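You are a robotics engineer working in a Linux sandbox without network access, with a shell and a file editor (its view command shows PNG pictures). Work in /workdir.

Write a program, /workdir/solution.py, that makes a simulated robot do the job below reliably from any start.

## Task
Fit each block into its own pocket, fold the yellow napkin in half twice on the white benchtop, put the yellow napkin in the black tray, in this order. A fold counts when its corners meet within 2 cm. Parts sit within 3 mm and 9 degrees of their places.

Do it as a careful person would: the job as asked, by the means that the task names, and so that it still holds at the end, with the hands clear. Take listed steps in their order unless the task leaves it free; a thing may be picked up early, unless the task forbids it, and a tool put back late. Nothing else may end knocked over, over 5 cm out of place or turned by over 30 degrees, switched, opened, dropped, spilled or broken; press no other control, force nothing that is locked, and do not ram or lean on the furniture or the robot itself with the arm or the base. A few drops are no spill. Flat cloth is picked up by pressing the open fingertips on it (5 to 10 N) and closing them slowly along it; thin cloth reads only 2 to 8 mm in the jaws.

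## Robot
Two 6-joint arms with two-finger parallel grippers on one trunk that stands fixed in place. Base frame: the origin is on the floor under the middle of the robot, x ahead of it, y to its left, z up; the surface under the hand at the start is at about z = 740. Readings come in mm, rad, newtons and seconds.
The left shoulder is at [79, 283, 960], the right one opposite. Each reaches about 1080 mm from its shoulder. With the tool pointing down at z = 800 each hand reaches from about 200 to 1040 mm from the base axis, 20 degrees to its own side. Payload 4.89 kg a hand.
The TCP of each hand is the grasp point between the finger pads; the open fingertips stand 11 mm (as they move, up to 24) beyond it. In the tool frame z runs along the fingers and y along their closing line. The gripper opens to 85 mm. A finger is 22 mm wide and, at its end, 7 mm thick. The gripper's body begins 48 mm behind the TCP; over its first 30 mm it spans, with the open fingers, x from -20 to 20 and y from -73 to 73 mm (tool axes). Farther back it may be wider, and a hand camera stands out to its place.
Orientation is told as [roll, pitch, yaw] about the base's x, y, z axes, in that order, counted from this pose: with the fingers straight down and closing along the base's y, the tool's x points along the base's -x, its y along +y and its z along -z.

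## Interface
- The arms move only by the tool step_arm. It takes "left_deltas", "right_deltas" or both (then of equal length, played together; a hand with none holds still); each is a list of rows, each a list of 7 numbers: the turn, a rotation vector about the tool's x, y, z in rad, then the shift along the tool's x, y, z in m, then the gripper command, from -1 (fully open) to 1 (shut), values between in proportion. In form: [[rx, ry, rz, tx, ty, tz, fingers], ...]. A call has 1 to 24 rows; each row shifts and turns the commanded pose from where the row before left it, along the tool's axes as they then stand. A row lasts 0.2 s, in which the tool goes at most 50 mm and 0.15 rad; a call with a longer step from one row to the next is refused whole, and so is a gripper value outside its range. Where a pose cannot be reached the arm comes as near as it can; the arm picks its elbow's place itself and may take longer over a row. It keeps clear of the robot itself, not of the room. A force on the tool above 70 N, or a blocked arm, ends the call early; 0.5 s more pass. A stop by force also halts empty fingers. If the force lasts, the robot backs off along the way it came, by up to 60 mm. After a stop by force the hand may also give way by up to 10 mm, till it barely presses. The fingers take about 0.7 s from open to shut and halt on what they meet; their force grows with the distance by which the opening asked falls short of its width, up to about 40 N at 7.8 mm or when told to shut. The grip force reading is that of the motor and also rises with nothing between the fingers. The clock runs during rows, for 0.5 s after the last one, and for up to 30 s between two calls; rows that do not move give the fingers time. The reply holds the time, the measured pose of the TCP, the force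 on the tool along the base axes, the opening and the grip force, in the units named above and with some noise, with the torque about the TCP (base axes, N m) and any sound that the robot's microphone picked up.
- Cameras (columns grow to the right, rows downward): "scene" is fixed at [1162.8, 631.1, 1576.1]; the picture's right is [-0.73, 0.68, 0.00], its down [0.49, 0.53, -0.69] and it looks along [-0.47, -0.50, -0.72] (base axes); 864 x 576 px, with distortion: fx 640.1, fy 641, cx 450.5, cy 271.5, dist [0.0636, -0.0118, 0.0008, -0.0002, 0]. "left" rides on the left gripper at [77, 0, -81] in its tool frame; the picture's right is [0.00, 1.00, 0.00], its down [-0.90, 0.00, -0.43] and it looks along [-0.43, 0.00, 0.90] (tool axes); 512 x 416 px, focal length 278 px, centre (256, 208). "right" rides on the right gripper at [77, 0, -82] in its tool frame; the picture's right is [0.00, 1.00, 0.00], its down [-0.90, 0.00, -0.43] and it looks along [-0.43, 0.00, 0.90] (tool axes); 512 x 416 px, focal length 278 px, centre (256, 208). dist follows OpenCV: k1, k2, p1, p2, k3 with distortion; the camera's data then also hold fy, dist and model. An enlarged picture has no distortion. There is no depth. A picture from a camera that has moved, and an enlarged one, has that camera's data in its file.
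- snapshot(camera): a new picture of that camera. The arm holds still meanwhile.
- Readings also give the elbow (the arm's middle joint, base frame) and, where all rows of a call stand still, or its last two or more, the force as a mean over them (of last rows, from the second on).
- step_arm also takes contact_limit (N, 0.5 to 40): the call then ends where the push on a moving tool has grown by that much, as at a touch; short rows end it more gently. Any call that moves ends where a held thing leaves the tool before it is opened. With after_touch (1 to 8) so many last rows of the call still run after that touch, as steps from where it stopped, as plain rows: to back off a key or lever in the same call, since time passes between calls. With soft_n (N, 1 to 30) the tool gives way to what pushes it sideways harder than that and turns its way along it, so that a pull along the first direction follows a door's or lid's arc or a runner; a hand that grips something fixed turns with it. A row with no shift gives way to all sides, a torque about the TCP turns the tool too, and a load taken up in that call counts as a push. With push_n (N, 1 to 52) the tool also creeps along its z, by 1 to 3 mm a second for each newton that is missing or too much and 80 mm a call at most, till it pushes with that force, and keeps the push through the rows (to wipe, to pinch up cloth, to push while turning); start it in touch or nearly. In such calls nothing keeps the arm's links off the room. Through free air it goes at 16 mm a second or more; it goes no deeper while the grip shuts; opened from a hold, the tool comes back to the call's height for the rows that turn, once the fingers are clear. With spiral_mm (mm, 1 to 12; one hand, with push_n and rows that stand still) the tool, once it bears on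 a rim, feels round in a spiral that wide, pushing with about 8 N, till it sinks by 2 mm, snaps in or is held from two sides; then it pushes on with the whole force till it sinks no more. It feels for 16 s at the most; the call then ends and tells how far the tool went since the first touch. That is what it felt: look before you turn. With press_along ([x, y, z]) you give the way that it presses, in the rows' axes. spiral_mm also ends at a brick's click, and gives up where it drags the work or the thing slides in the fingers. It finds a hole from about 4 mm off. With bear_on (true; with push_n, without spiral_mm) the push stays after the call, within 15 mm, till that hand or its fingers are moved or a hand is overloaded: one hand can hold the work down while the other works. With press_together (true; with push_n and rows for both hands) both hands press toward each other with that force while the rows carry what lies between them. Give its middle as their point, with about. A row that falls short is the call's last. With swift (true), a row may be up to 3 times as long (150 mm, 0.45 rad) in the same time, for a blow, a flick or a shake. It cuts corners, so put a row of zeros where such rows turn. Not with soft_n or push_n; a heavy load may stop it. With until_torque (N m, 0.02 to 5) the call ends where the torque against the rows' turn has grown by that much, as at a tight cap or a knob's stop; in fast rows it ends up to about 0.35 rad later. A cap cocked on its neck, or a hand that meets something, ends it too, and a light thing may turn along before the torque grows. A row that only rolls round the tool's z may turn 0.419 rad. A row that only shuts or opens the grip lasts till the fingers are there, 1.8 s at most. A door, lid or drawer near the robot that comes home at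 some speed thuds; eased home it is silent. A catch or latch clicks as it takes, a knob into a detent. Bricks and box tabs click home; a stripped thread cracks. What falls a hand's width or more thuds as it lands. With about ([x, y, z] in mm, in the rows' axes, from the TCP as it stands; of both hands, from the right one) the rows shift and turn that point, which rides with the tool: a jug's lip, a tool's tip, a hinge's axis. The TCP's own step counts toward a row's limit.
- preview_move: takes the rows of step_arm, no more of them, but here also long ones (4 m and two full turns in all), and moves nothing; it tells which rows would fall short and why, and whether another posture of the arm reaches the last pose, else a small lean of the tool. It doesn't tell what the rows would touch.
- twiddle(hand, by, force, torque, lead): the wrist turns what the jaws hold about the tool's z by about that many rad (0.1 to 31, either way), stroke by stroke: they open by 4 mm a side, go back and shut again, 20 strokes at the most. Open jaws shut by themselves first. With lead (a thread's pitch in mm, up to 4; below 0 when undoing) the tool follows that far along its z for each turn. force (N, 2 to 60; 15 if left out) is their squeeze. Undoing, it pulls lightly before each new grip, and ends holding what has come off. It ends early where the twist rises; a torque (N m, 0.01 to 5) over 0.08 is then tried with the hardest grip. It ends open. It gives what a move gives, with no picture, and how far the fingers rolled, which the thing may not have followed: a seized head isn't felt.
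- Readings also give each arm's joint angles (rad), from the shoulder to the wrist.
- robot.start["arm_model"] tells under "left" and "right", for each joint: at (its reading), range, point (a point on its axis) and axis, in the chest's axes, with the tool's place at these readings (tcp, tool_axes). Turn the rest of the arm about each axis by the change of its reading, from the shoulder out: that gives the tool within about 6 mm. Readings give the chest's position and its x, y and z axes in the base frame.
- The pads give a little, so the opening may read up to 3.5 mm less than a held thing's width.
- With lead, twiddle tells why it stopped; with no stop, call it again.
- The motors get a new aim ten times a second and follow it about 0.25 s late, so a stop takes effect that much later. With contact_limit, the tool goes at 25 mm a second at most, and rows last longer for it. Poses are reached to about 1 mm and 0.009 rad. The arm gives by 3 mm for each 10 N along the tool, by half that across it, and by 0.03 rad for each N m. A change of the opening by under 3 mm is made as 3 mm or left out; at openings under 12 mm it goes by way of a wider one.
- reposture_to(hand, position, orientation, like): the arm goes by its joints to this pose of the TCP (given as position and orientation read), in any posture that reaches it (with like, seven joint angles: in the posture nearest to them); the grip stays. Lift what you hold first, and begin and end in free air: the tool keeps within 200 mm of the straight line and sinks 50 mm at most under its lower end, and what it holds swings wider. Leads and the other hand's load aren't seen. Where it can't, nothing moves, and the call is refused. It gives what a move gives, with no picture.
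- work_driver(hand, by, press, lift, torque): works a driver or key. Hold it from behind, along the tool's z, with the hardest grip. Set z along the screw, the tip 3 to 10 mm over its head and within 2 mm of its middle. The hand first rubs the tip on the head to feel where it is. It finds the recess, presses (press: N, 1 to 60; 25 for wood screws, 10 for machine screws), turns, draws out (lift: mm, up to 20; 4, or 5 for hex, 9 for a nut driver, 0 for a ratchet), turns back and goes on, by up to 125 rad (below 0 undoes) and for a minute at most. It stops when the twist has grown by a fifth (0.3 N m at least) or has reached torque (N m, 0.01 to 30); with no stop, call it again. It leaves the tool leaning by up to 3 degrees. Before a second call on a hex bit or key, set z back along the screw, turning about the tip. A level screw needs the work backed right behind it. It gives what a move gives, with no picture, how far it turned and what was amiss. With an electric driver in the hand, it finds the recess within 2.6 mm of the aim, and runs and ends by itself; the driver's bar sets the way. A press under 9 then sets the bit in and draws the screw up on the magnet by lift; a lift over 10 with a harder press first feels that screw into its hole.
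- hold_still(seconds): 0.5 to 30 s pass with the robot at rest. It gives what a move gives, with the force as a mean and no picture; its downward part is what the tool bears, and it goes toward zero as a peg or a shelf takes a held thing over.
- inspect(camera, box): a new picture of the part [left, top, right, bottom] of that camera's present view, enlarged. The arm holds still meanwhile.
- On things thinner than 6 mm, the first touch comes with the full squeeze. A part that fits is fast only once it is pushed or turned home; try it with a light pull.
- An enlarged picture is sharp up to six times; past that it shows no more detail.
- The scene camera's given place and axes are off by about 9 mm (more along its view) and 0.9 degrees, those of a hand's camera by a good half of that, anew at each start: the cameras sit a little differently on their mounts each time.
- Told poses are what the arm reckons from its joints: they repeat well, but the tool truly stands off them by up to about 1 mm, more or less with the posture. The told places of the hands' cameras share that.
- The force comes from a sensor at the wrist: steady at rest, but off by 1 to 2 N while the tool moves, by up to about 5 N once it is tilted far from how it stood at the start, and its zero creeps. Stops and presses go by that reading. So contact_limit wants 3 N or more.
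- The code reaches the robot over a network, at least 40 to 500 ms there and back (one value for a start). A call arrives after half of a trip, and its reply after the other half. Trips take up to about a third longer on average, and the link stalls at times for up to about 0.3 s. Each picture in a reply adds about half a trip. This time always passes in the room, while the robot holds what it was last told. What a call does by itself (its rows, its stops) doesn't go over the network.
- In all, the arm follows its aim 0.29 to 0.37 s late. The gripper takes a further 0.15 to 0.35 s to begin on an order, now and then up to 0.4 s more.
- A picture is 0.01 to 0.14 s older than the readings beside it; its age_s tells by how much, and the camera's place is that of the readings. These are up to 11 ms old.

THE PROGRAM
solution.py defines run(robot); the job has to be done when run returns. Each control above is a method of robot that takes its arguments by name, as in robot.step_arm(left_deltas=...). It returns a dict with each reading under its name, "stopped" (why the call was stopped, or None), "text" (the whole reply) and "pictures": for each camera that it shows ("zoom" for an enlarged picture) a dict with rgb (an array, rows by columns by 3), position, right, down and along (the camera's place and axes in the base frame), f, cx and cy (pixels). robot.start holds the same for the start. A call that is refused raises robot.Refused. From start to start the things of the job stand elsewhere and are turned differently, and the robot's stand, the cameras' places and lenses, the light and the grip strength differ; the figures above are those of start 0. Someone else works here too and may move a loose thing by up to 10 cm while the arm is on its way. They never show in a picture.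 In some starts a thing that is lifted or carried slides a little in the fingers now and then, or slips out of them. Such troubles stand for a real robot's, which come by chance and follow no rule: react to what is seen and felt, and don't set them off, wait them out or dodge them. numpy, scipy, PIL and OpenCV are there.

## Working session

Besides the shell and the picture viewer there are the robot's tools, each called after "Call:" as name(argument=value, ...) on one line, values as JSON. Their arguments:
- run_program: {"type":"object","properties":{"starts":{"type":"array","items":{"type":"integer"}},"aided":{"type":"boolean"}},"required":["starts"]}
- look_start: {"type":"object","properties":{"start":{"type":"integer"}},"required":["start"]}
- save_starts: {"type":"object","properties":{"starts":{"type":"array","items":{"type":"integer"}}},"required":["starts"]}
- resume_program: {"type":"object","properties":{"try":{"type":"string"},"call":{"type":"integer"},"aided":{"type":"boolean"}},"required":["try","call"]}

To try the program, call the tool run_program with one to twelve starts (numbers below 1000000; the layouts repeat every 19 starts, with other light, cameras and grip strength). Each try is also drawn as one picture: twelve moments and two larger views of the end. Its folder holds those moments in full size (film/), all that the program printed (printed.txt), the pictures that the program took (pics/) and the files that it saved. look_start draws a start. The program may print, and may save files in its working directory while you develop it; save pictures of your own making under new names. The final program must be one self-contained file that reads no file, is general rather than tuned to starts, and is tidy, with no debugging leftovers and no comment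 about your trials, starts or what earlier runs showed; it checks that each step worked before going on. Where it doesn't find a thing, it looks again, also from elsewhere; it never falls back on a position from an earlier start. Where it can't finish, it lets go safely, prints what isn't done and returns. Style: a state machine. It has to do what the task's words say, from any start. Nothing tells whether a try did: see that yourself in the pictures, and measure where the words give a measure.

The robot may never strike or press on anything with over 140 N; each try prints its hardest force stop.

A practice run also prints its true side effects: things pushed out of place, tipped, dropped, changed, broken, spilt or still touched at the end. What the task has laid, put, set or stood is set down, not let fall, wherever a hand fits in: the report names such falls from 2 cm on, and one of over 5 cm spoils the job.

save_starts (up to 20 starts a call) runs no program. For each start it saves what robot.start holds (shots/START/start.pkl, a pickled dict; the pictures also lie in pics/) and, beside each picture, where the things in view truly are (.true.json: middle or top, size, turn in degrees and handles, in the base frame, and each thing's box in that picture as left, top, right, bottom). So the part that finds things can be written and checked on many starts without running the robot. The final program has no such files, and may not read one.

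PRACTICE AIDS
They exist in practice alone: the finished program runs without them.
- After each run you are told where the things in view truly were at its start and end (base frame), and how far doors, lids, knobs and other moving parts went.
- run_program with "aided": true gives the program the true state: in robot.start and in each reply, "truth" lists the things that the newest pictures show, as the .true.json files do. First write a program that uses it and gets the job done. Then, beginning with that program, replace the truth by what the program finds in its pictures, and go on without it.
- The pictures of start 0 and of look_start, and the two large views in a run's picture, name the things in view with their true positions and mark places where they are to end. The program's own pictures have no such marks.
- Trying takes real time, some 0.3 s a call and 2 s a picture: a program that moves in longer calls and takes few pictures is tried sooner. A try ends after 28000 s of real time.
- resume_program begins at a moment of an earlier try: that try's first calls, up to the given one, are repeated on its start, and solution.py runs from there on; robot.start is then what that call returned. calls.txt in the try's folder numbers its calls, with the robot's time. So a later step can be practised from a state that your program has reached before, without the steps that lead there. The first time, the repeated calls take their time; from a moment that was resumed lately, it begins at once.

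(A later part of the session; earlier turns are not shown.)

```bash
cd /workdir; cat src/p1_core.py
```

```text
"""Fit nine blocks into their pockets, fold the napkin twice and lay it in the tray.

Lengths are in mm, angles in rad, and places in the robot's base frame.
"""
from collections import namedtuple
from enum import Enum, auto
from itertools import product

import cv2
import numpy as np
from scipy import ndimage
from scipy.optimize import least_squares
from scipy.spatial.transform import Rotation

# ---------------------------------------------------------------- geometry

UP = np.array([0.0, 0.0, 1.0])
FINGERS_DOWN = np.diag([-1.0, 1.0, -1.0])
BENCH_Z = 740.0


class Trouble(Exception):
    """A step did not work out; the text says what was seen or felt."""


def wrap(angle):
    return (angle + np.pi) % (2 * np.pi) - np.pi


def length(v):
    return np.linalg.norm(v, axis=-1)


def unit(v):
    v = np.asarray(v, float)
    return v / np.maximum(length(v), 1e-9)[..., None]


def heading(v):
    return float(np.arctan2(v[1], v[0]))


def towards(angle):
    return np.array([np.cos(angle), np.sin(angle)])


def left_of(v):
    return np.stack([-v[..., 1], v[..., 0]], -1)


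def at_height(xy, z):
    xy = np.asarray(xy, float)[..., :2]
    return np.concatenate([xy, np.full(xy.shape[:-1] + (1,), float(z))], -1)


def turn(yaw=0.0, pitch=0.0, roll=0.0):
    cy, sy, cp, sp, cr, sr = (f(a) for a in (yaw, pitch, roll) for f in (np.cos, np.sin))
    return np.array([[cy * cp, cy * sp * sr - sy * cr, cy * sp * cr + sy * sr],
                     [sy * cp, sy * sp * sr + cy * cr, sy * sp * cr - cy * sr],
                     [-sp, cp * sr, cp * cr]])


def spin(rotvec):
    return cv2.Rodrigues(np.asarray(rotvec, float))[0]


def rotvec_of(axes):
    return Rotation.from_matrix(axes).as_rotvec()


class Frame:
    """A rigid placement: origin p and axes R (as columns)."""

    def __init__(self, p, R=None):
        self.p = np.array(p, float)
        self.R = np.eye(3) if R is None else np.array(R, float)

    def __matmul__(self, other):
        return Frame(self.p + self.R @ other.p, self.R @ other.R)

    def inverse(self):
        return Frame(-self.R.T @ self.p, self.R.T)

    def carry(self, points):
        return np.asarray(points, float) @ self.R.T + self.p

    def local(self, points):
        return (np.asarray(points, float) - self.p) @ self.R

    def shifted(self, by):
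        return Frame(self.p + by, self.R)

    def raised(self, by):
        return self.shifted(by * UP)

    def backed(self, by):
        return self.shifted(-by * self.R[:, 2])

    @property
    def yaw(self):
        return heading(self.R[:, 0])

    @property
    def lean(self):
        return float(np.arccos(np.clip(abs(self.R[2, 2]), 0, 1)))


def tool_pose(p, yaw=0.0, pitch=0.0, roll=0.0):
    return Frame(p, turn(yaw, pitch, roll) @ FINGERS_DOWN)


def tool_angles(pose):
    m = pose.R @ FINGERS_DOWN
    return np.array([np.arctan2(m[1, 0], m[0, 0]), -np.arcsin(np.clip(m[2, 0], -1, 1)),
                     np.arctan2(m[2, 1], m[2, 2])])


def outside_by(polygon, points):
    """Signed distance of points from a convex, anticlockwise polygon (a lower bound outside)."""
    normals = -left_of(unit(np.roll(polygon, -1, 0) - polygon))
    return (points @ normals.T - (polygon * normals).sum(1)).max(-1)


def hull_of(points):
    return cv2.convexHull(np.float32(points))[:, 0].astype(float)


# ---------------------------------------------------------------- cameras

class Picture:
    """An image with its camera; `fix` corrects the told camera place, in the camera's own axes."""

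    def __init__(self, data, fix=None):
        self.rgb = np.asarray(data["rgb"])
        axes = np.column_stack([data["right"], data["down"], data["along"]])
        u, _, vt = np.linalg.svd(axes)
        self.told = Frame(data["position"], u @ vt)
        self.camera = self.told if fix is None else self.told @ fix
        self.f = np.array([data["f"], data.get("fy", data["f"])], float)
        self.centre = np.array([data["cx"], data["cy"]], float) - 0.5
        self.size = np.array(self.rgb.shape[1::-1])
        if np.any(data.get("dist", 0)):
            matrix = np.array([[self.f[0], 0, self.centre[0]], [0, self.f[1], self.centre[1]], [0, 0, 1]])
            self.rgb = cv2.undistort(self.rgb, matrix, np.asarray(data["dist"], float))
        self.hand = np.zeros(self.rgb.shape[:2], bool)
        self.tool = None

    def pixels(self, points, camera=None):
        q = (camera or self.camera).local(points)
        return self.centre + self.f * q[..., :2] / np.maximum(q[..., 2:], 1.0)

    def rays(self, pixels):
        q = (np.asarray(pixels, float) - self.centre) / self.f
        return unit(at_height(q, 1.0) @ self.camera.R.T)

    def on_level(self, pixels, z):
        d = self.rays(pixels)
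        return self.camera.p + d * (z - self.camera.p[2]) / np.minimum(d[..., 2:], -1e-3)

    def scale_at(self, point):
        """Pixels to the mm at a point."""
        return self.f[0] / max(self.camera.local(point)[2], 1.0)

    def shows(self, pixels, margin=2):
        inside = ((pixels >= margin) & (pixels <= self.size - 1 - margin)).all(-1)
        ij = np.clip(np.round(pixels), 0, self.size - 1).astype(int)
        return inside & ~self.hand[ij[..., 1], ij[..., 0]]

    def outline_mask(self, points):
        mask = np.zeros(self.rgb.shape[:2], np.uint8)
        hull = hull_of(np.clip(self.pixels(points), -4000, 4000))
        cv2.fillConvexPoly(mask, np.int32(np.round(hull * 8)), 1, shift=3)
        return mask > 0


def sample(image, pixels):
    """Bilinear samples of an image at an array of (column, row) places."""
    pixels = np.float32(pixels)
    flat = pixels.reshape(-1, 2)
    grid = np.resize(flat, (len(flat) // 1000 + 1, 1000, 2))
    values = cv2.remap(image, grid, None, cv2.INTER_LINEAR, borderMode=cv2.BORDER_REPLICATE)
    return values.reshape((-1,) + image.shape[2:])[:len(flat)].reshape(pixels.shape[:-1] + image.shape[2:])


# ---------------------------------------------------------------- the robot

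FULL_OPENING = 85.0
ROW_TURN = 0.14
ROW_SHIFT = 46.0
TRAVEL_Z = BENCH_Z + 125
HAND_BALLS = np.array([(0, y, z, r) for y, z, r in ((22, 8, 16), (34, -25, 22), (36, -62, 32)) for y in (-y, y)]
                      + [(0, 0, -100, 45), (0, 0, -150, 45), (0, 0, -195, 45), (80, 0, -88, 36), (-48, 0, -110, 34)])

Posture = namedtuple("Posture", "azimuth stretch twist across wrist")


def tip_reach(opening):
    """How far the fingertips stand beyond the TCP."""
    return 24.0 - 13.0 * (opening / FULL_OPENING) ** 2


def box_corners(x, y, z):
    return np.array([(a, b, c) for a in x for b in y for c in z], float)


def hand_boxes(opening):
    """Finger pads, finger links, body and camera as (x, y, z) ranges in the tool frame."""
    tip, pad = tip_reach(opening), opening / 2
    boxes = [((-38, 38), (-45, 45), (-150, -60)), ((-20, 20), (-66, 66), (-80, -42)),
             ((55, 105), (-24, 24), (-110, -62)), ((-70, -35), (-30, 30), (-140, -80))]
    for s in (-1, 1):
        boxes.append(((-11, 11), (s * pad, s * (pad + 8)), (tip - 38, tip)))
        boxes.append(((-14, 14), (s * pad, s * (pad + 28)), (-45, tip - 36)))
    return boxes


class Arm:
    """One arm: its reach, its readings and its camera's mount."""

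    def __init__(self, name, start):
        model = start["arm_model"][name]
        points = np.array(model["point"], float)
        axes = np.array(model["axis"], float)
        tcp = np.array(model["tcp"], float)
        across = unit(axes[1])

        def in_plane(v):
            return float(length(v - (v @ across) * across))

        self.name = name
        self.side = 1 if name == "left" else -1
        self.base = np.array(start["chest position"], float) + at_height(points[0], points[1][2])
        self.upper, self.fore = in_plane(points[3] - points[1]), in_plane(points[4] - points[3])
        self.span = self.upper + self.fore
        self.offset = abs(float((tcp - points[0]) @ across))
        self.wrist = abs(float((points[6] - points[5]) @ axes[5]))
        self.hand_length = abs(float((tcp - points[5]) @ axes[6]))
        self.twist_limit = float(model["range"][6][1])
        self.read(start)
        self.order = self.opening
        self.mount = self.pose.inverse() @ Picture(start["pictures"][name]).told
        self.fix = Frame([0, 0, 0])

    def read(self, reply):
        roll, pitch, yaw = reply[self.name + "_orientation"]
        self.pose = tool_pose(reply[self.name + "_position"], yaw, pitch, roll)
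        self.opening = float(reply[self.name + "_gripper_width"])
        self.force = np.array(reply.get(self.name + "_mean force", reply[self.name + "_force"]), float)
        self.torque = np.array(reply[self.name + "_ft_torque"], float) @ self.pose.R

    def posture(self, pose):
        """The arm plane's azimuth, the stretch from shoulder to wrist, the last joint's angle, the
        fingers' part across the arm plane and the place of the middle wrist joint."""
        z = pose.R[:, 2]
        w = pose.p - self.hand_length * z - self.base
        azimuth = heading(w) + self.side * np.arcsin(min(1.0, self.offset / max(np.hypot(w[0], w[1]), 1.0)))
        c, s = np.cos(azimuth), np.sin(azimuth)
        u = unit([-z[2] * c, -z[2] * s, z[0] * c + z[1] * s])
        w = w - self.wrist * u
        twist = -wrap(np.pi - np.arctan2(u @ pose.R[:, 1], u @ pose.R[:, 0]))
        return Posture(azimuth, np.hypot(w[0] * c + w[1] * s, w[2]), twist, z[1] * c - z[0] * s, self.base + w)

    def slack(self, pose):
        """How much farther the arm could stretch; below zero where the pose is out of reach."""
        posture = self.posture(pose)
        if abs(posture.twist) > self.twist_limit - 0.04 or abs(posture.across) > 0.9 or posture.stretch < 150:
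            return -1000.0
        return self.span - posture.stretch

    def bulk(self, pose):
        """Balls (x, y, z, radius) that enclose the hand, the wrist and the forearm."""
        posture = self.posture(pose)
        out = at_height(towards(posture.azimuth), 0)
        root = posture.wrist + self.side * self.offset * np.cross(UP, out)
        rise = np.arctan2((root - self.base)[2], (root - self.base) @ out)
        rise += np.arccos(np.clip((self.upper ** 2 + posture.stretch ** 2 - self.fore ** 2)
                                  / (2 * self.upper * posture.stretch), -1, 1))
        elbow = self.base + self.upper * (np.cos(rise) * out + np.sin(rise) * UP)
        joints = [pose.backed(self.hand_length).p, posture.wrist, root, elbow]
        links = np.vstack([np.linspace(a, b, n) for a, b, n in zip(joints, joints[1:], (3, 4, 9))])
        return np.vstack([np.c_[pose.carry(HAND_BALLS[:, :3]), HAND_BALLS[:, 3]], np.c_[links, np.full(16, 56)]])

    def ground_room(self, pose):
        """How far the wrist and the forearm keep above the things on the bench."""
        links = self.bulk(pose)[len(HAND_BALLS):]
        return float((links[:, 2] - links[:, 3]).min() - BENCH_Z - 50)

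    def leaning_out(self, pose, pivot):
        """The pose, leant about a point toward the shoulder as little as it takes to reach it."""
        axis = np.cross(at_height(towards(self.posture(pose).azimuth), 0), UP)
        for lean in np.arange(0, 1.3, 0.05):
            leant = Frame(pivot, spin(lean * axis)) @ pose.shifted(-pivot)
            if self.posture(leant).stretch < self.span - 15:
                break
        return leant

    def facing(self, target, distance, yaw=None):
        """A pose from which the camera has a good view of a target."""
        yaw = self.posture(tool_pose(target)).azimuth if yaw is None else yaw
        return self.leaning_out(tool_pose(target, yaw).backed(distance), np.asarray(target, float))

    def reaches(self, *poses, margin=6.0):
        return all(self.slack(pose) >= margin for pose in poses)

    def angles(self, pose):
        """Yaw, pitch and roll, with the yaw counted so that the wrist never winds past its stop."""
        posture, angles = self.posture(pose), tool_angles(pose)
        angles[0] = posture.azimuth + posture.twist + wrap(angles[0] - posture.azimuth - posture.twist)
        return angles

    def drawn_in(self, pose):
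        """The pose, drawn toward the shoulder as far as it takes to reach it."""
        inward = at_height(unit((self.base - pose.p)[:2]), 0)
        for _ in range(60):
            excess = self.posture(pose).stretch - self.span + 5
            if excess <= 0:
                break
            pose = pose.shifted(inward * max(excess, 1.0))
        return pose

    def between(self, a, b, fractions):
        first, last = self.angles(a), self.angles(b)
        return [self.drawn_in(tool_pose(a.p + (b.p - a.p) * t, *(first + (last - first) * t)))
                for t in fractions]

    def rows_needed(self, a, b, step):
        return max(length(b.p - a.p) / step, length(self.angles(b) - self.angles(a)) / ROW_TURN)

    def row(self, a, b):
        step = a.inverse() @ b
        fingers = np.clip(1 - 2 * self.order / FULL_OPENING, -1, 1)
        return [float(v) for v in (*rotvec_of(step.R), *(step.p / 1000), fingers)]

    def still(self):
        return self.row(self.pose, self.pose)

    def hand_mask(self, picture):
        """Where this hand's own fingers show in its camera's picture."""
        mask = np.zeros(picture.rgb.shape[:2], bool)
        for x, y, z in hand_boxes(self.opening)[4:]:
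            grown = [(min(r) - 1.5, max(r) + 1.5) for r in (x, y, z)]
            mask |= picture.outline_mask(picture.tool.carry(box_corners(*grown)))
        for x, y, z in [((-20, 20), (-75, 75), (-70, -36))]:
            mask |= picture.outline_mask(picture.tool.carry(box_corners(x, y, z)))
        return mask


class Rig:
    """The robot's controls, in terms of poses and pictures."""

    def __init__(self, robot):
        self.robot = robot
        self.left, self.right = self.arms = [Arm(name, robot.start) for name in ("left", "right")]
        self.lens = {name: Picture(data) for name, data in robot.start["pictures"].items()}
        self.reply = robot.start

    def other(self, arm):
        return self.right if arm is self.left else self.left

    def arm_gap(self, poses):
        """The room between the two arms, with one or both at the given poses."""
        a, b = (arm.bulk(poses.get(arm, arm.pose)) for arm in self.arms)
        return float((length(a[:, None, :3] - b[:, :3]) - a[:, None, 3] - b[:, 3]).min())

    def call(self, control, **arguments):
        try:
            reply = getattr(self.robot, control)(**arguments)
        except self.robot.Refused as refusal:
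            raise Trouble(f"{control} was refused: {refusal}") from None
        if "left_position" in reply:
            self.reply = reply
            for arm in self.arms:
                arm.read(reply)
        return reply

    def play(self, rows, **options):
        """Play rows for one or both hands; gives the reason of a stop, or None."""
        for first in range(0, len(next(iter(rows.values()))), 24):
            part = {arm.name + "_deltas": own[first:first + 24] for arm, own in rows.items()}
            reply = self.call("step_arm", **part, **options)
            if reply["stopped"]:
                return reply["stopped"]
        return None

    def plan_rows(self, paths, step):
        """Rows through each hand's way points; the hands pass their way points together."""
        here = {arm: arm.pose for arm in paths}
        rows = {arm: [] for arm in paths}
        steps = np.broadcast_to(step, len(next(iter(paths.values()))))
        for goals, step in zip(zip(*paths.values()), steps):
            legs = dict(zip(paths, goals))
            count = max(1, int(np.ceil(max(a.rows_needed(here[a], g, step) for a, g in legs.items()))))
            for _ in range(30):
                fractions = np.arange(1, count + 1) / count
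                poses = {a: [here[a]] + a.between(here[a], g, fractions) for a, g in legs.items()}
                new = {a: [a.row(p, q) for p, q in zip(own, own[1:])] for a, own in poses.items()}
                every = np.vstack(list(new.values()))
                if length(every[:, :3]).max() < 0.149 and length(every[:, 3:6]).max() < 0.0495:
                    break
                count += 1 + count // 5
            for arm in paths:
                rows[arm] += new[arm]
                here[arm] = poses[arm][-1]
        return rows

    def move(self, paths, step=ROW_SHIFT, rest=0, **options):
        """Move through way points at `step` mm a row; gives the reason of a stop, or None."""
        rows = self.plan_rows(paths, step)
        return self.play({arm: own + [arm.still()] * rest for arm, own in rows.items()}, **options)

    def go(self, paths, step=ROW_SHIFT, rest=0):
        """A move through free air that has to arrive."""
        stop = self.move(paths, step, rest)
        for arm, path in paths.items():
            miss = length(arm.pose.p - arm.drawn_in(path[-1]).p)
            if stop or miss > 20:
                raise Trouble(f"the {arm.name} hand ended {miss:.0f} mm short ({stop or 'out of reach'})")

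    def crossing(self, arm, goal, height):
        """Way points that rise to a safe height, cross over and come down on the goal."""
        return [arm.pose.raised(max(0.0, height - arm.pose.p[2])),
                goal.raised(max(0.0, height - goal.p[2])), goal]

    def park(self, arm):
        self.travel(arm, tool_pose((380, arm.side * 540, 1050)))

    def clear_way(self, paths):
        """Whether the arms keep apart along these way points."""
        here = {arm: arm.pose for arm in paths}
        for goals in zip(*paths.values()):
            legs = {arm: arm.between(here[arm], goal, (0.25, 0.5, 0.75, 1)) for arm, goal in zip(paths, goals)}
            if any(self.arm_gap(dict(zip(legs, poses))) < 5 for poses in zip(*legs.values())):
                return False
            here = dict(zip(paths, goals))
        return True

    def travel(self, arm, goal, height=TRAVEL_Z):
        """Take one hand to a pose over everything on the bench; the other one makes way if it has to."""
        path = self.crossing(arm, goal, height)
        if not self.clear_way({arm: path}):
            other = self.other(arm)
            aside = other.pose.shifted((0, other.side * 150, 0))
            self.go({other: self.crossing(other, aside, height)[:2] + [tool_pose((380, other.side * 540, 1050))]})
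        self.go({arm: path}, rest=1)

    def travel_both(self, goals, height=TRAVEL_Z):
        paths = {arm: self.crossing(arm, goal, height) for arm, goal in goals.items()}
        if not self.clear_way(paths):
            paths = {arm: self.crossing(arm, goal.shifted((0, arm.side * 120, 0)), height)[:2] + paths[arm][1:]
                     for arm, goal in goals.items()}
        self.go(paths)

    def set_fingers(self, openings, rest=1):
        for arm, opening in openings.items():
            arm.order = opening
        self.play({arm: [arm.still()] * (1 + rest) for arm in openings})

    def view(self, arm, points=None):
        """A picture from a hand's camera, enlarged on some points if they are given."""
        if points is None:
            data = self.call("snapshot", camera=arm.name)["pictures"][arm.name]
        else:
            box = self.box_round(self.lens[arm.name], arm.pose @ arm.mount @ arm.fix, points)
            data = self.call("inspect", camera=arm.name, box=box)["pictures"]["zoom"]
        picture = Picture(data, arm.fix)
        picture.tool = picture.told @ arm.mount.inverse()
        picture.hand = arm.hand_mask(picture)
        return picture

    def overview(self, points=None):
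        """A picture from the fixed camera, enlarged on some points if they are given."""
        if points is None:
            return Picture(self.call("snapshot", camera="scene")["pictures"]["scene"])
        box = self.box_round(self.lens["scene"], self.lens["scene"].camera, points)
        return Picture(self.call("inspect", camera="scene", box=box)["pictures"]["zoom"])

    @staticmethod
    def box_round(lens, camera, points):
        pixels = np.clip(lens.pixels(points, camera), 0, lens.size)
        low, high = pixels.min(0), pixels.max(0)
        half = lens.size * np.clip(((high - low) / lens.size).max(), 1 / 6, 1) / 2
        middle = np.clip((low + high) / 2, half, lens.size - half)
        return [int(round(v)) for v in (*(middle - half), *(middle + half))]
```

```bash
cd /workdir; cat src/p8_napkin.py
```

```text
# ---------------------------------------------------------------- handling the napkin

SPREAD_OPENING = 38.0
FOLD_OPENING = 50.0
BOTH_LAYERS_OPENING = 74.0
PINCH_INSET = 18.0
HEM_INSET = 36.0
PINCH_FORCE = 7.0
FOLD_FORCE = 12.0
FINGER_HALF = 11.0
FRONT_MARGIN = 22.0
ACROSS = -np.pi / 2
AWAY, TOWARD = 1, -1
FOLD_LEANS = (0.0, 0.15, 0.3, 0.4)
ANY_LEAN = (0.0, 0.2, -0.2, 0.38, -0.38, 0.52, -0.55)

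Spot = namedtuple("Spot", "index place cornered worth")
Pair = namedtuple("Pair", "merit first second whole")
Hold = namedtuple("Hold", "yaw pitch")
Station = namedtuple("Station", "middle line span height tilt", defaults=(0.0,))
Grasp = namedtuple("Grasp", "cost places line holds opening")


def tips_at(place, height, yaw, pitch, opening=0.0):
    """The pose with the fingertips' lower edge at a height over a place on the bench."""
    tip = at_height(place, BENCH_Z + height + FINGER_HALF * abs(np.sin(pitch)))
    return tool_pose(tip, yaw, pitch).backed(tip_reach(opening))


def station_at(left, right, height=0.0):
    return Station((left + right)[:2] / 2, heading(right - left), float(length((right - left)[:2])), height)


def lift_to(here, start):
    """Stations that lift cloth straight up and take it to the one from which it is laid down."""
    height, turning = min(start.height, 215), wrap(start.line - here.line)
    return [Station(here.middle + (start.middle - here.middle) * t, here.line + turning * t, here.span,
                    height + (start.height - height) * min(1, 2 * t)) for t in (0, 0.25, 0.5, 0.75, 1)]


def tip_of(arm):
    return arm.pose.backed(-tip_reach(arm.opening)).p


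def straight_down(pose):
    return [float(v) for v in -pose.R[2]]


def pinch_spots(cloth, front):
    """Places just inside the outline that are worth a pinch: the ends of hems and other points that stick out."""
    outline, count = cloth.outline, len(cloth.outline)
    inner = cloth.plan.places[cloth.depth >= PINCH_INSET]
    marks = [(int(length(outline - hem.points[end]).argmin()), cornered, 1.0)
             for hem in cloth.hems for end, cornered in zip((0, -1), hem.cornered)]
    bend = cloth.bends(10)
    peaks = np.flatnonzero((bend > 0.55) & (bend == ndimage.maximum_filter1d(bend, 15, mode="wrap")))
    marks += [(int(k), False, 0.5) for k in peaks]
    marks += [(k, False, -0.5) for k in range(0, count, 6)]
    spots = []
    for index, cornered, worth in sorted(marks, key=lambda mark: (-mark[1], -mark[2])):
        if all(min((index - s.index) % count, (s.index - index) % count) > 8 for s in spots):
            spots.append(Spot(index, inner[length(inner - outline[index]).argmin()], cornered, worth))
    return [spot for spot in spots if spot.place[0] > front + 16]


def spreading_pairs(cloth, front, rumpled, random, doubt):
    """Pairs of places to take the napkin by, with their merits: best are those far apart along one hem,
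    and away from the rumpled places at which it was last held. The cloth lies to the left of the line from the first place to the second."""
    count = len(cloth.outline)
    on_hem = np.zeros(count, bool)
    for hem in cloth.hems:
        on_hem[length(cloth.outline[:, None] - hem.points).argmin(0)] = True
    spots, pairs = pinch_spots(cloth, front), []
    luck = {spot.index: doubt * random.standard_normal() - 60 * any(length(spot.place - place) < 60 for place in rumpled)
            for spot in spots}
    for a in spots:
        for b in spots:
            arc = np.arange(a.index, a.index + (b.index - a.index) % count) % count
            chord = length(cloth.outline[a.index] - cloth.outline[b.index])
            if length(a.place - b.place) > 95 and len(arc) * OUTLINE_STEP < 1.35 * NAPKIN_SIDE:
                straight = chord / (len(arc) * OUTLINE_STEP)
                merit = min(chord, NAPKIN_SIDE) * (0.3 + 0.7 * on_hem[arc].mean()) * straight ** 1.5
                merit += 25 * (a.worth + b.worth) + 35 * (a.cornered + b.cornered) - 3 * max(0, chord - NAPKIN_SIDE - 5)
                whole = chord > 0.85 * NAPKIN_SIDE and straight > 0.9 and on_hem[arc].mean() > 0.5
                pairs.append(Pair(merit + luck[a.index] + luck[b.index], a.place, b.place, whole))
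    return pairs


class NapkinHands:
    """The hands at work on the napkin. A station tells where they are: the middle between their
    fingertips, the heading of the line from the left one to the right one, their distance and height,
    and their tilt about that line."""

    def __init__(self, rig, scene):
        self.rig, self.scene = rig, scene
        self.holds = {}
        self.rumpled = []

    # Planning

    def lane(self):
        """The middle of the clearest square of bench at its front edge, and the room round a napkin there."""
        x = self.scene.front + FRONT_MARGIN + NAPKIN_SIDE / 2
        places = np.array([(x, y) for y in np.arange(-300, 120, 2.0)])
        room = (np.abs(places[:, None] - self.scene.obstacles()[:, :2]) - NAPKIN_SIDE / 2).max(2).min(1)
        best = (np.minimum(room, 30) - 0.04 * np.abs(places[:, 1])).argmax()
        return places[best], room[best]

    def poses(self, station, holds=None, leaning=True):
        poses = {}
        along = towards(station.line)
        for arm, hold in (holds or self.holds).items():
            place = station.middle - arm.side * along * station.span / 2
            pose = tips_at(place, station.height, station.line + hold.yaw, hold.pitch)
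            tip = pose.backed(-tip_reach(0)).p
            pose = Frame(tip, spin(station.tilt * at_height(along, 0))) @ pose.shifted(-tip)
            poses[arm] = arm.leaning_out(pose, tip) if leaning else pose
        return poses

    def hold_options(self, arm, place, line, stations, opening, swings, leans):
        """The holds that a hand can take at a place and keep through some stations, with their costs and
        poses. A swing turns the closing line from square to the hands' line; a lean tips the hand outward."""
        obstacles = self.scene.obstacles()
        options = []
        for swing, flip, lean in product(swings, (0, 1), leans):
            hold = Hold(((arm is self.rig.right) + flip) * np.pi + swing, lean if flip else -lean)
            pose = tips_at(place, 0, line + hold.yaw, hold.pitch, opening)
            if not arm.reaches(pose, pose.raised(70)) or hand_room(pose.raised(5), opening, obstacles, True) < 4:
                continue
            later = [self.poses(station, {arm: hold})[arm] for station in stations]
            wound = [arm.angles(p)[0] - arm.angles(pose)[0] - wrap(s.line - line) for p, s in zip(later, stations)]
            if arm.reaches(*later) and np.abs(wound).max() < 1.5 and hand_room(later[-1].raised(5), 25, obstacles) > 2:
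                strain = length(rotvec_of(later[-1].R.T @ self.poses(stations[-1], {arm: hold}, False)[arm].R))
                cost = abs(lean - leans[0]) + 0.6 * abs(swing) + 0.1 * flip + 3 * strain
                options.append((cost, hold, [pose] + later))
        return options

    def plan_grasp(self, places, stations, opening, swings, leans):
        """The easiest way for the two hands to pinch two places and go through some stations, or None."""
        left, right = self.rig.arms
        line = heading(places[right] - places[left])
        if abs(wrap(line - ACROSS)) > 2.0:
            return None
        if stations[0].height > 100:
            stations = lift_to(station_at(places[left], places[right]), stations[0])[:3] + stations
        options = [self.hold_options(arm, places[arm], line, stations, opening, swings, leans) for arm in (left, right)]
        pairs = sorted(((a[0] + b[0] + 0.2 * (a[1].pitch != b[1].pitch), a, b) for a, b in product(*options)),
                       key=lambda pair: pair[0])
        for cost, a, b in pairs[:400]:
            if all(self.rig.arm_gap({left: p, right: q}) > 14 for p, q in zip(a[2], b[2])):
                return Grasp(cost, places, line, {left: a[1], right: b[1]}, opening)
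        return None

    def trail(self, end, drop, way, run_up=105):
        """Stations that lay hanging cloth down behind the hands. Going away from the robot they draw it
        up over the bench's front edge, so that its lower hem cannot tuck under; coming toward the robot
        they have a run-up for that."""
        front, x = self.scene.front, end.middle[0]
        if way == AWAY:
            path = [(front - 45, drop + 45, 0), (front - 45, drop - 45, 0),
                    (front + 0.2 * drop, 0.85 * (drop - 45), 0.3), (front + 0.6 * drop, 0.4 * drop, 0.7)]
        else:
            path = [(x + drop + run_up - 50, drop + 45, 0), (x + drop + run_up - 50, drop + 10, 0), (x + drop - 60, drop - 60, 0)]
        path += [(x - way * 45, 40, 1), (x - way * 12, end.height + 10, 1)] if end.height < 30 else []
        path += [(x, end.height, 1)]
        return [end._replace(middle=np.array([x, end.middle[1]]), height=height, tilt=end.tilt * share) for x, height, share in path]

    # Taking hold and letting go

    def together(self):
        """The holding hands, in groups that can press in one call."""
        return [[arm for arm, hold in self.holds.items() if hold.pitch == pitch]
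                for pitch in {hold.pitch for hold in self.holds.values()}]

    def touch_down(self, poses):
        """Lower the fingertips on to the cloth."""
        for _ in range(3):
            touched = self.rig.move({arm: [pose.raised(-8)] for arm, pose in poses.items()}, step=5, contact_limit=4)
            height = max(arm.pose.p[2] - pose.p[2] for arm, pose in poses.items())
            if height < 12 or max(arm.force[2] for arm in poses) > 3:
                break
        if not touched or height > 18:
            raise Trouble(f"the fingertips came to rest {height:.0f} mm over the bench")

    def approach(self, grasp):
        """Bring the hands over the places of a grasp; gives their poses on the bench."""
        rig = self.rig
        poses = {arm: tips_at(grasp.places[arm], 0, grasp.line + hold.yaw, hold.pitch, grasp.opening)
                 for arm, hold in grasp.holds.items()}
        for arm in poses:
            arm.order = grasp.opening
        if len(poses) == 2:
            rig.travel_both({arm: pose.raised(70) for arm, pose in poses.items()})
        else:
            rig.travel(*next((arm, pose.raised(70)) for arm, pose in poses.items()))
        rig.go({arm: [pose.raised(35)] for arm, pose in poses.items()}, step=20, rest=2)
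        self.holds = dict(grasp.holds)
        return poses

    def press(self, poses, force):
        """Press the fingertips on the cloth, and roll each hand till its two fingers bear alike. Gives the options that keep the press."""
        free = {arm: arm.torque[0] for arm in poses}
        self.touch_down(poses)
        options = dict(push_n=force, press_along=straight_down(next(iter(poses.values()))))
        self.rig.play({arm: [arm.still()] * 3 for arm in poses}, **options)
        rolls = dict.fromkeys(poses, 0.0)
        for _ in range(8):
            rows = {}
            for arm in poses:
                bias = (arm.torque[0] - free[arm]) / (force * (arm.opening + 7) / 2000)
                rolls[arm] = 0.008 * bias + (rolls[arm] if bias * np.sign(rolls[arm]) > 0.8 else 0) if abs(bias) > 0.35 else 0
                tip = Frame(tip_of(arm), spin(rolls[arm] * arm.pose.R[:, 0]))
                rows[arm] = [arm.row(arm.pose, tip @ arm.pose.shifted(-tip.p)), arm.still(), arm.still()]
            if not any(rolls.values()):
                break
            self.rig.play(rows, **options)
        return options

    def pinch(self, grasp, force):
        """Press the open fingertips on the cloth and close them slowly along it."""
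        poses = self.approach(grasp)
        for arms in self.together():
            pressing = self.press({arm: poses[arm] for arm in arms}, force)
            rows = {arm: [] for arm in arms}
            for order, arm in product((*np.arange(grasp.opening, 12.4, -6.25), 0), arms):
                arm.order = order
                rows[arm].append(arm.still())
            self.rig.play(rows, **pressing)
        self.check_held()

    def check_held(self, least=0.2):
        for arm in self.holds:
            if not least < arm.opening < 14:
                raise Trouble(f"the {arm.name} jaws read {arm.opening:.1f} mm, which is not a good pinch of cloth")

    def lay_hem(self, station, way):
        """Come down while backing off, which lays the hem beyond the pinch outward, and let go."""
        low = station._replace(middle=station.middle - (way * 28, 0), height=5)
        self.carry([low._replace(height=10), low], step=8)
        self.rumpled = [tip_of(arm)[:2] for arm in self.holds]
        self.rig.set_fingers({arm: 24 for arm in self.holds})
        self.withdraw(28 * UP)

    def slip_off(self, outward, depth):
        """Open the fingers a little and draw them off the fold."""
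        self.rig.set_fingers({arm: 22 for arm in self.holds})
        self.withdraw(depth * at_height(outward, 0) + 6 * UP)

    def withdraw(self, shift):
        paths = {arm: [arm.pose.shifted(shift), arm.pose.shifted(shift).raised(100)] for arm in self.holds}
        self.holds = {}
        if self.rig.move(paths, step=(10, 35)):
            self.rig.go(paths, step=(10, 35))

    # Carrying

    def station(self):
        a, b = (tip_of(arm) for arm in self.rig.arms)
        return station_at(a, b, (a[2] + b[2]) / 2 - BENCH_Z)

    def paths(self, stations):
        poses = [self.poses(station) for station in stations]
        return {arm: [pose[arm] for pose in poses] for arm in self.holds}

    def carry(self, stations, step=20):
        self.rig.go(self.paths(stations), step)
        self.check_held()

    def hang(self, here, start):
        stations = lift_to(here, start)
        self.carry([here._replace(height=20), stations[0]], step=(10, 20))
        self.carry(stations[1:], step=25)

    def draw_taut(self, station):
        """Move the hands apart till the cloth between them pulls; gives their distance."""
        def pull():
            return (self.rig.left.force - self.rig.right.force)[:2] @ towards(station.line) / 2

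        slack = pull()
        for _ in range(3):
            stopped = self.rig.move(self.paths([station._replace(span=NAPKIN_SIDE + 10)]), 5, contact_limit=3.5)
            self.check_held()
            if not stopped or pull() - slack > 1.0:
                break
        return self.station().span

    # The steps

    def plan_spread(self, pairs):
        """The best grasp for spreading, its stations, and the way in which they trail the cloth. A whole
        hem should trail on the side on which the napkin lay, or else it ends up curled over."""
        left, right = self.rig.arms
        lane, _ = self.lane()
        choices = []
        for pair, way, kept in product(pairs, (AWAY, TOWARD), (True, False)):
            ends = np.array([pair.first, pair.second])
            inset = HEM_INSET if pair.whole and kept else PINCH_INSET
            ends += (inset - PINCH_INSET) * left_of(unit(pair.second - pair.first))
            places = dict(zip((right, left) if (way == AWAY) == kept else (left, right), ends))
            merit = pair.merit + 20 * (way == AWAY) + kept * (60 if pair.whole else 10)
            choices += [(merit - cost, places, inset, way, run_up) for cost, run_up in ((0, 105), (25, 40))[:1 + (way == TOWARD)]]
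        for _, places, inset, way, run_up in sorted(choices, key=lambda choice: -choice[0])[:300]:
            end = Station(lane + (way * (NAPKIN_SIDE / 2 - inset - 9) - 9, 0), ACROSS, NAPKIN_SIDE - 2 * PINCH_INSET, inset + 10)
            stations = self.trail(end, NAPKIN_SIDE - inset, way, run_up)
            narrow = max(length(places[left] - places[right]), 170)
            checked = [stations[0]._replace(span=narrow), stations[0], end._replace(span=narrow), end._replace(height=5)]
            grasp = self.plan_grasp(places, checked, SPREAD_OPENING, (0, 0.4, -0.4, 0.8, -0.8), ANY_LEAN)
            if grasp:
                return grasp, stations, way
        raise Trouble("no two places of the napkin can be pinched")

    def spread(self, pairs):
        """Take the napkin by two places, draw it taut between them, and trail it on to the bench."""
        grasp, stations, way = self.plan_spread(pairs)
        self.pinch(grasp, PINCH_FORCE)
        here = self.station()
        over_bench = stations[0]._replace(middle=np.maximum(stations[0].middle, (self.scene.front + 90, -np.inf)))
        self.hang(here._replace(span=here.span - 10), over_bench)
        span = min(self.draw_taut(over_bench) - 8, stations[0].span + 4)
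        stations = [station._replace(span=span) for station in stations]
        self.carry(stations)
        self.lay_hem(stations[-1], way)

    def plan_fold(self, first, second, opening):
        """A grasp at the two ends of a fold, for the left and the right hand, or None."""
        stations = self.fold_stations(length(first - second), opening)
        return self.plan_grasp(dict(zip(self.rig.arms, (first, second))), [stations[0], stations[-1]], opening, (0,), FOLD_LEANS)

    def fold_stations(self, span, opening):
        drop = (NAPKIN_SIDE - opening) / 2 + 5
        end = Station(np.array([self.scene.front + FRONT_MARGIN + 12 + drop, self.lane()[0][1]]), ACROSS, span, 12, -0.45)
        return self.trail(end, drop, AWAY)

    def fold(self, grasp):
        """Lift the napkin by the line of the fold so that its halves hang together, and trail it down."""
        self.pinch(grasp, FOLD_FORCE)
        self.check_held(least=1.2)
        here = self.station()
        stations = self.fold_stations(here.span, grasp.opening)
        self.hang(here, stations[0])
        self.carry(stations, step=15)
        self.slip_off((AWAY, 0), grasp.opening / 2)

    def gather(self, arm, hold, edge, inward, thickness):
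        """Take all layers at a folded edge: one finger holds them down, and the other one pushes the edge up to it."""
        deep, rig = 42.0, self.rig
        inner = at_height(edge + deep * inward, BENCH_Z + thickness)
        axis = np.cross(at_height(inward, 0), UP)

        def pose_at(opening):
            pose = tips_at(inner[:2] - inward * opening / 2, thickness, heading(left_of(inward)) + hold.yaw, hold.pitch, deep + 6)
            return Frame(inner, spin(np.arctan(thickness / (max(opening, 13) + 7)) * axis)) @ pose.shifted(-inner)

        orders = (*np.linspace(deep + 6, 13, 7), 0)
        arm.order, first = orders[0], pose_at(orders[0])
        rig.travel(arm, first.raised(35))
        self.holds = {arm: hold}
        self.touch_down({arm: first})
        rows = [arm.still()]
        for before, arm.order in zip(orders, orders[1:]):
            rows += [arm.row(pose_at(before), pose_at(max(arm.order, 8))), arm.still()]
        rig.play({arm: rows}, push_n=8, press_along=straight_down(first))
        self.check_held(least=2.5)

    def stow(self, corner, inward):
        """Take the folded napkin by the corner at which all its layers join, and trail it over a corner of the tray into it."""
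        tray, arm = self.scene.tray, self.rig.right
        half, line = NAPKIN_SIDE / 2 / np.sqrt(2), heading(left_of(inward))
        drop, place = 2 * half - 42, corner + 20 * inward
        plans = []
        for way in unit(tray.carry(at_height(TRAY_OUTLINE, 0))[:, :2] - tray.p[:2]):
            rim, last = -np.sqrt(2) * TRAY_HALF, half - 38
            path = [(rim - 30, drop + 50, 0), (rim - 30, drop + 6, 0), (rim + 0.35 * drop, 0.85 * drop, 0.3),
                    (rim + 0.75 * drop, 0.5 * drop, 0.7), (last - 30, 50, 1), (last, TRAY_FLOOR + 14, 1)]
            stations = [Station(tray.p[:2] + way * run, heading(way) + ACROSS, 0, height, -0.3 * share) for run, height, share in path]
            plans += [(cost + 0.2 * abs(wrap(stations[0].line - line)), hold, way, stations)
                      for cost, hold, _ in self.hold_options(arm, place, line, [stations[0], stations[-1]], FOLD_OPENING, (0,), (0,))]
        if not plans:
            raise Trouble("the folded napkin cannot be taken to the tray from where it lies")
        _, hold, way, stations = min(plans, key=lambda plan: plan[0])
        self.gather(arm, hold, corner, inward, 4.5)
        self.hang(Station(tip_of(arm)[:2], line, 0, 0), stations[0])
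        self.carry(stations, step=15)
        self.rig.set_fingers({arm: 26})
        self.withdraw(8 * at_height(way, 0) + 25 * UP)

    def shift_tray(self, by):
        """Draw the tray sideways with the shut fingers against the inside of its wall."""
        rig, arm, tray = self.rig, self.rig.right, self.scene.tray
        side = np.sign(by)
        start = tips_at(tray.p[:2] + (0, side * (TRAY_HALF - 32)), TRAY_FLOOR + 8, 0, 0)
        arm.order = 0
        rig.travel(arm, start.raised(45))
        if rig.move({arm: [start]}, step=5, contact_limit=5):
            rig.go({arm: [arm.pose.raised(60)]})
            raise Trouble("the fingers met something over the tray")
        end = start.shifted((0, by + side * 19, 0))
        rig.go({arm: [end, end.shifted((0, -side * 10, 0)), end.shifted((0, -side * 10, 110))]}, step=(5, 10, 35))
        self.scene.tray = tray.shifted((0, by, 0))

    def lay_from_one_hand(self, arm):
        """Let the napkin hang from one hand, and trail it on to the bench."""
        rig, other = self.rig, self.rig.other(arm)
        rig.set_fingers({other: SPREAD_OPENING})
        rig.go({other: [other.pose.raised(40).shifted((0, other.side * 80, 0))]})
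        rig.park(other)
        self.holds = {arm: Hold(tool_angles(arm.pose)[0] - ACROSS, self.holds[arm].pitch)}
        end = Station(self.lane()[0] - (NAPKIN_SIDE / 2 - HEM_INSET - 28, 0), ACROSS, 0, HEM_INSET + 10)
        stations = self.trail(end, NAPKIN_SIDE + 20, TOWARD)
        tip = tip_of(arm)
        self.carry([end._replace(middle=tip[:2], height=max(250, tip[2] - BENCH_Z))] + stations, step=25)
        self.lay_hem(end, TOWARD)

    def put_down(self):
        """Set down whatever cloth the hands still hold, and lift them."""
        holding = [arm for arm in self.holds if 0.2 < arm.opening < 14]
        if holding and tip_of(holding[0])[2] > BENCH_Z + 60:
            self.lay_from_one_hand(holding[0])
        elif self.holds:
            self.rig.set_fingers({arm: SPREAD_OPENING for arm in self.holds})
            self.withdraw(20 * UP)
```

```bash
cd /workdir; cat src/p9_job.py
```

```text
# ---------------------------------------------------------------- the job

class State(Enum):
    SURVEY = auto()
    FIND_BLOCKS = auto()
    CHOOSE_BLOCK = auto()
    TAKE_BLOCK = auto()
    FIT_BLOCK = auto()
    STAGE_BLOCK = auto()
    LOOK_AT_NAPKIN = auto()
    MAKE_ROOM = auto()
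    SPREAD = auto()
    FOLD_ONCE = auto()
    CHECK_HALF = auto()
    FOLD_TWICE = auto()
    CHECK_QUARTER = auto()
    STOW = auto()
    CHECK_TRAY = auto()
    DONE = auto()
    GIVE_UP = auto()


VISITS_ALLOWED = {State.SURVEY: 3, State.FIND_BLOCKS: 14, State.CHOOSE_BLOCK: 45, State.TAKE_BLOCK: 45,
                  State.FIT_BLOCK: 25, State.STAGE_BLOCK: 12, State.LOOK_AT_NAPKIN: 30, State.MAKE_ROOM: 3, State.SPREAD: 5,
                  State.FOLD_ONCE: 3, State.CHECK_HALF: 9, State.FOLD_TWICE: 3, State.CHECK_QUARTER: 9, State.STOW: 3, State.CHECK_TRAY: 5}
BLOCK_STATES = (State.FIND_BLOCKS, State.CHOOSE_BLOCK, State.TAKE_BLOCK, State.FIT_BLOCK, State.STAGE_BLOCK)


class Job:
    """The state machine. Each state's method gives the next state, or raises Trouble."""

    def __init__(self, robot):
        self.rig = Rig(robot)
        self.scene = Scene(self.rig)
        self.block_hand = BlockHand(self.rig, self.scene)
        self.napkin_hands = NapkinHands(self.rig, self.scene)
        self.random = np.random.default_rng(0)
        self.napkin_hint = self.sheet = self.pale_on_top = self.closed_corner = None
        self.tray_shift = 0.0
        self.visits = dict.fromkeys(State, 0)

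    def run(self, state=State.SURVEY):
        while state not in (State.DONE, State.GIVE_UP):
            self.visits[state] += 1
            if self.visits[state] > VISITS_ALLOWED[state]:
                state = State.GIVE_UP
                continue
            try:
                state = getattr(self, state.name.lower())()
            except Trouble as trouble:
                print(f"{state.name}: {trouble}")
                state = self.recover(state)
        print(state.name, len(self.scene.seated))

    def recover(self, state):
        self.free_hands()
        return State.FIND_BLOCKS if state in BLOCK_STATES else state if state is State.SURVEY else State.LOOK_AT_NAPKIN

    def free_hands(self):
        """Set down whatever is held, and lift the hands clear."""
        hand = self.block_hand
        try:
            if hand.hold is not None and hand.arm.opening > 8:
                hand.set_aside()
            hand.hold = None
            self.napkin_hands.put_down()
        except Trouble as trouble:
            print(f"letting go: {trouble}")

    def survey(self):
        scene = self.scene
        self.rig.park(self.rig.right)
        scene.find_board()
        scene.calibrate()
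        scene.find_front()
        scene.find_napkin()
        if scene.tray is None:
            scene.find_tray()
        return State.FIND_BLOCKS

    def find_blocks(self):
        scene = self.scene
        self.rig.left.order = FULL_OPENING
        scene.loose = {}
        scene.check_pockets()
        if len(scene.seated) == len(SHAPES):
            return State.LOOK_AT_NAPKIN
        scene.find_blocks()
        return State.CHOOSE_BLOCK

    def choose_block(self):
        if not self.scene.loose:
            return State.FIND_BLOCKS
        self.block_hand.plan()
        return State.TAKE_BLOCK

    def take_block(self):
        hand = self.block_hand
        if hand.take():
            return State.FIT_BLOCK if hand.for_pocket else State.STAGE_BLOCK
        self.scene.refind(hand.shape)
        return State.CHOOSE_BLOCK if hand.shape in self.scene.loose else State.FIND_BLOCKS

    def fit_block(self):
        hand = self.block_hand
        if not hand.fit():
            raise Trouble(f"the {hand.shape.name} block will not go into its pocket")
        return State.CHOOSE_BLOCK if hand.check_seated() else State.FIND_BLOCKS

    def stage_block(self):
        self.block_hand.set_down(self.block_hand.grip.goal)
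        return State.CHOOSE_BLOCK

    def see_napkin(self):
        self.rig.left.order = FULL_OPENING
        self.rig.park(self.rig.right)
        hint, self.napkin_hint = self.napkin_hint, None
        self.sheet = Sheet(self.scene.find_napkin(hint))
        return self.sheet

    def look_at_napkin(self):
        sheet = self.see_napkin()
        if self.napkin_hands.lane()[1] < 8 and not self.tray_shift:
            return State.MAKE_ROOM
        return State.FOLD_ONCE if any(sheet.open_from(side) for side in range(4)) else State.SPREAD

    def make_room(self):
        self.tray_shift = -min(42.0, 2 * (16 - self.napkin_hands.lane()[1]))
        self.napkin_hands.shift_tray(self.tray_shift)
        return State.LOOK_AT_NAPKIN

    def spread(self):
        scene, hands = self.scene, self.napkin_hands
        self.napkin_hint = hands.lane()[0]
        hands.spread(spreading_pairs(scene.napkin, scene.front, hands.rumpled, self.random, 4 + 2 * self.visits[State.SPREAD]))
        return State.LOOK_AT_NAPKIN

    def fold_once(self):
        sheet, hands, plans = self.sheet, self.napkin_hands, []
        for side, on_top in product(range(4), (True, False)):
            weave = sheet.open_from(side)
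            if weave:
                ends = sheet.fold_ends(weave, NAPKIN_SIDE / 2, 17)
                grasp = hands.plan_fold(*(ends[::-1] if on_top else ends), FOLD_OPENING)
                if grasp:
                    cost = grasp.cost + 0.2 * abs(wrap(grasp.line - ACROSS)) + 0.05 * weave.lacks[:, int(not on_top)].max()
                    plans.append((cost, grasp, weave.pale_first == on_top))
        if not plans:
            return State.SPREAD
        _, grasp, self.pale_on_top = min(plans, key=lambda plan: plan[0])
        self.napkin_hint = hands.lane()[0] - (NAPKIN_SIDE / 4, 0)
        hands.fold(grasp)
        return State.CHECK_HALF

    def check_half(self):
        sheet = self.see_napkin()
        side = sheet.side_facing((-1, 0))
        self.ledges = -sheet.weave(side + 1, 5, self.pale_on_top, -24).lacks[:, 0]
        if not sheet.measures(NAPKIN_SIDE - 3, NAPKIN_SIDE / 2, 16, side):
            return State.SPREAD
        return State.FOLD_TWICE

    def fold_twice(self):
        sheet, hands = self.sheet, self.napkin_hands
        side = sheet.side_facing((-1, 0))
        ledge, crease = sheet.fold_ends(sheet.weave(side, 4, least=-14), NAPKIN_SIDE / 2, 17)
        plans = [(grasp, end) for ends, end in (((ledge, crease), -1), ((crease, ledge), 1))
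                 if (grasp := hands.plan_fold(*ends, BOTH_LAYERS_OPENING))]
        if not plans:
            return State.SPREAD
        grasp, end = min(plans, key=lambda plan: plan[0].cost)
        self.closed_corner = np.array([1.0, end])
        self.napkin_hint = hands.lane()[0] - (NAPKIN_SIDE / 4, 0)
        hands.fold(grasp)
        return State.CHECK_QUARTER

    def check_quarter(self):
        sheet = self.see_napkin()
        return State.STOW if sheet.measures(NAPKIN_SIDE / 2 + 5, NAPKIN_SIDE / 2 + 5, 25) else State.SPREAD

    def stow(self):
        sheet, hands = self.sheet, self.napkin_hands
        if self.tray_shift:
            hands.shift_tray(-self.tray_shift)
            self.tray_shift = 0.0
            return State.CHECK_QUARTER
        k = int((sheet.corners @ self.closed_corner).argmax())
        inward = unit(sheet.corners[k - 2] - sheet.corners[k])
        self.rig.park(self.rig.left)
        self.napkin_hint = self.scene.tray.p[:2]
        hands.stow(sheet.cloth.rim(sheet.corners[k] + 60 * inward, -inward), inward)
        return State.CHECK_TRAY

    def check_tray(self):
        self.see_napkin()
        return State.DONE


def run(robot):
    Job(robot).run()
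```

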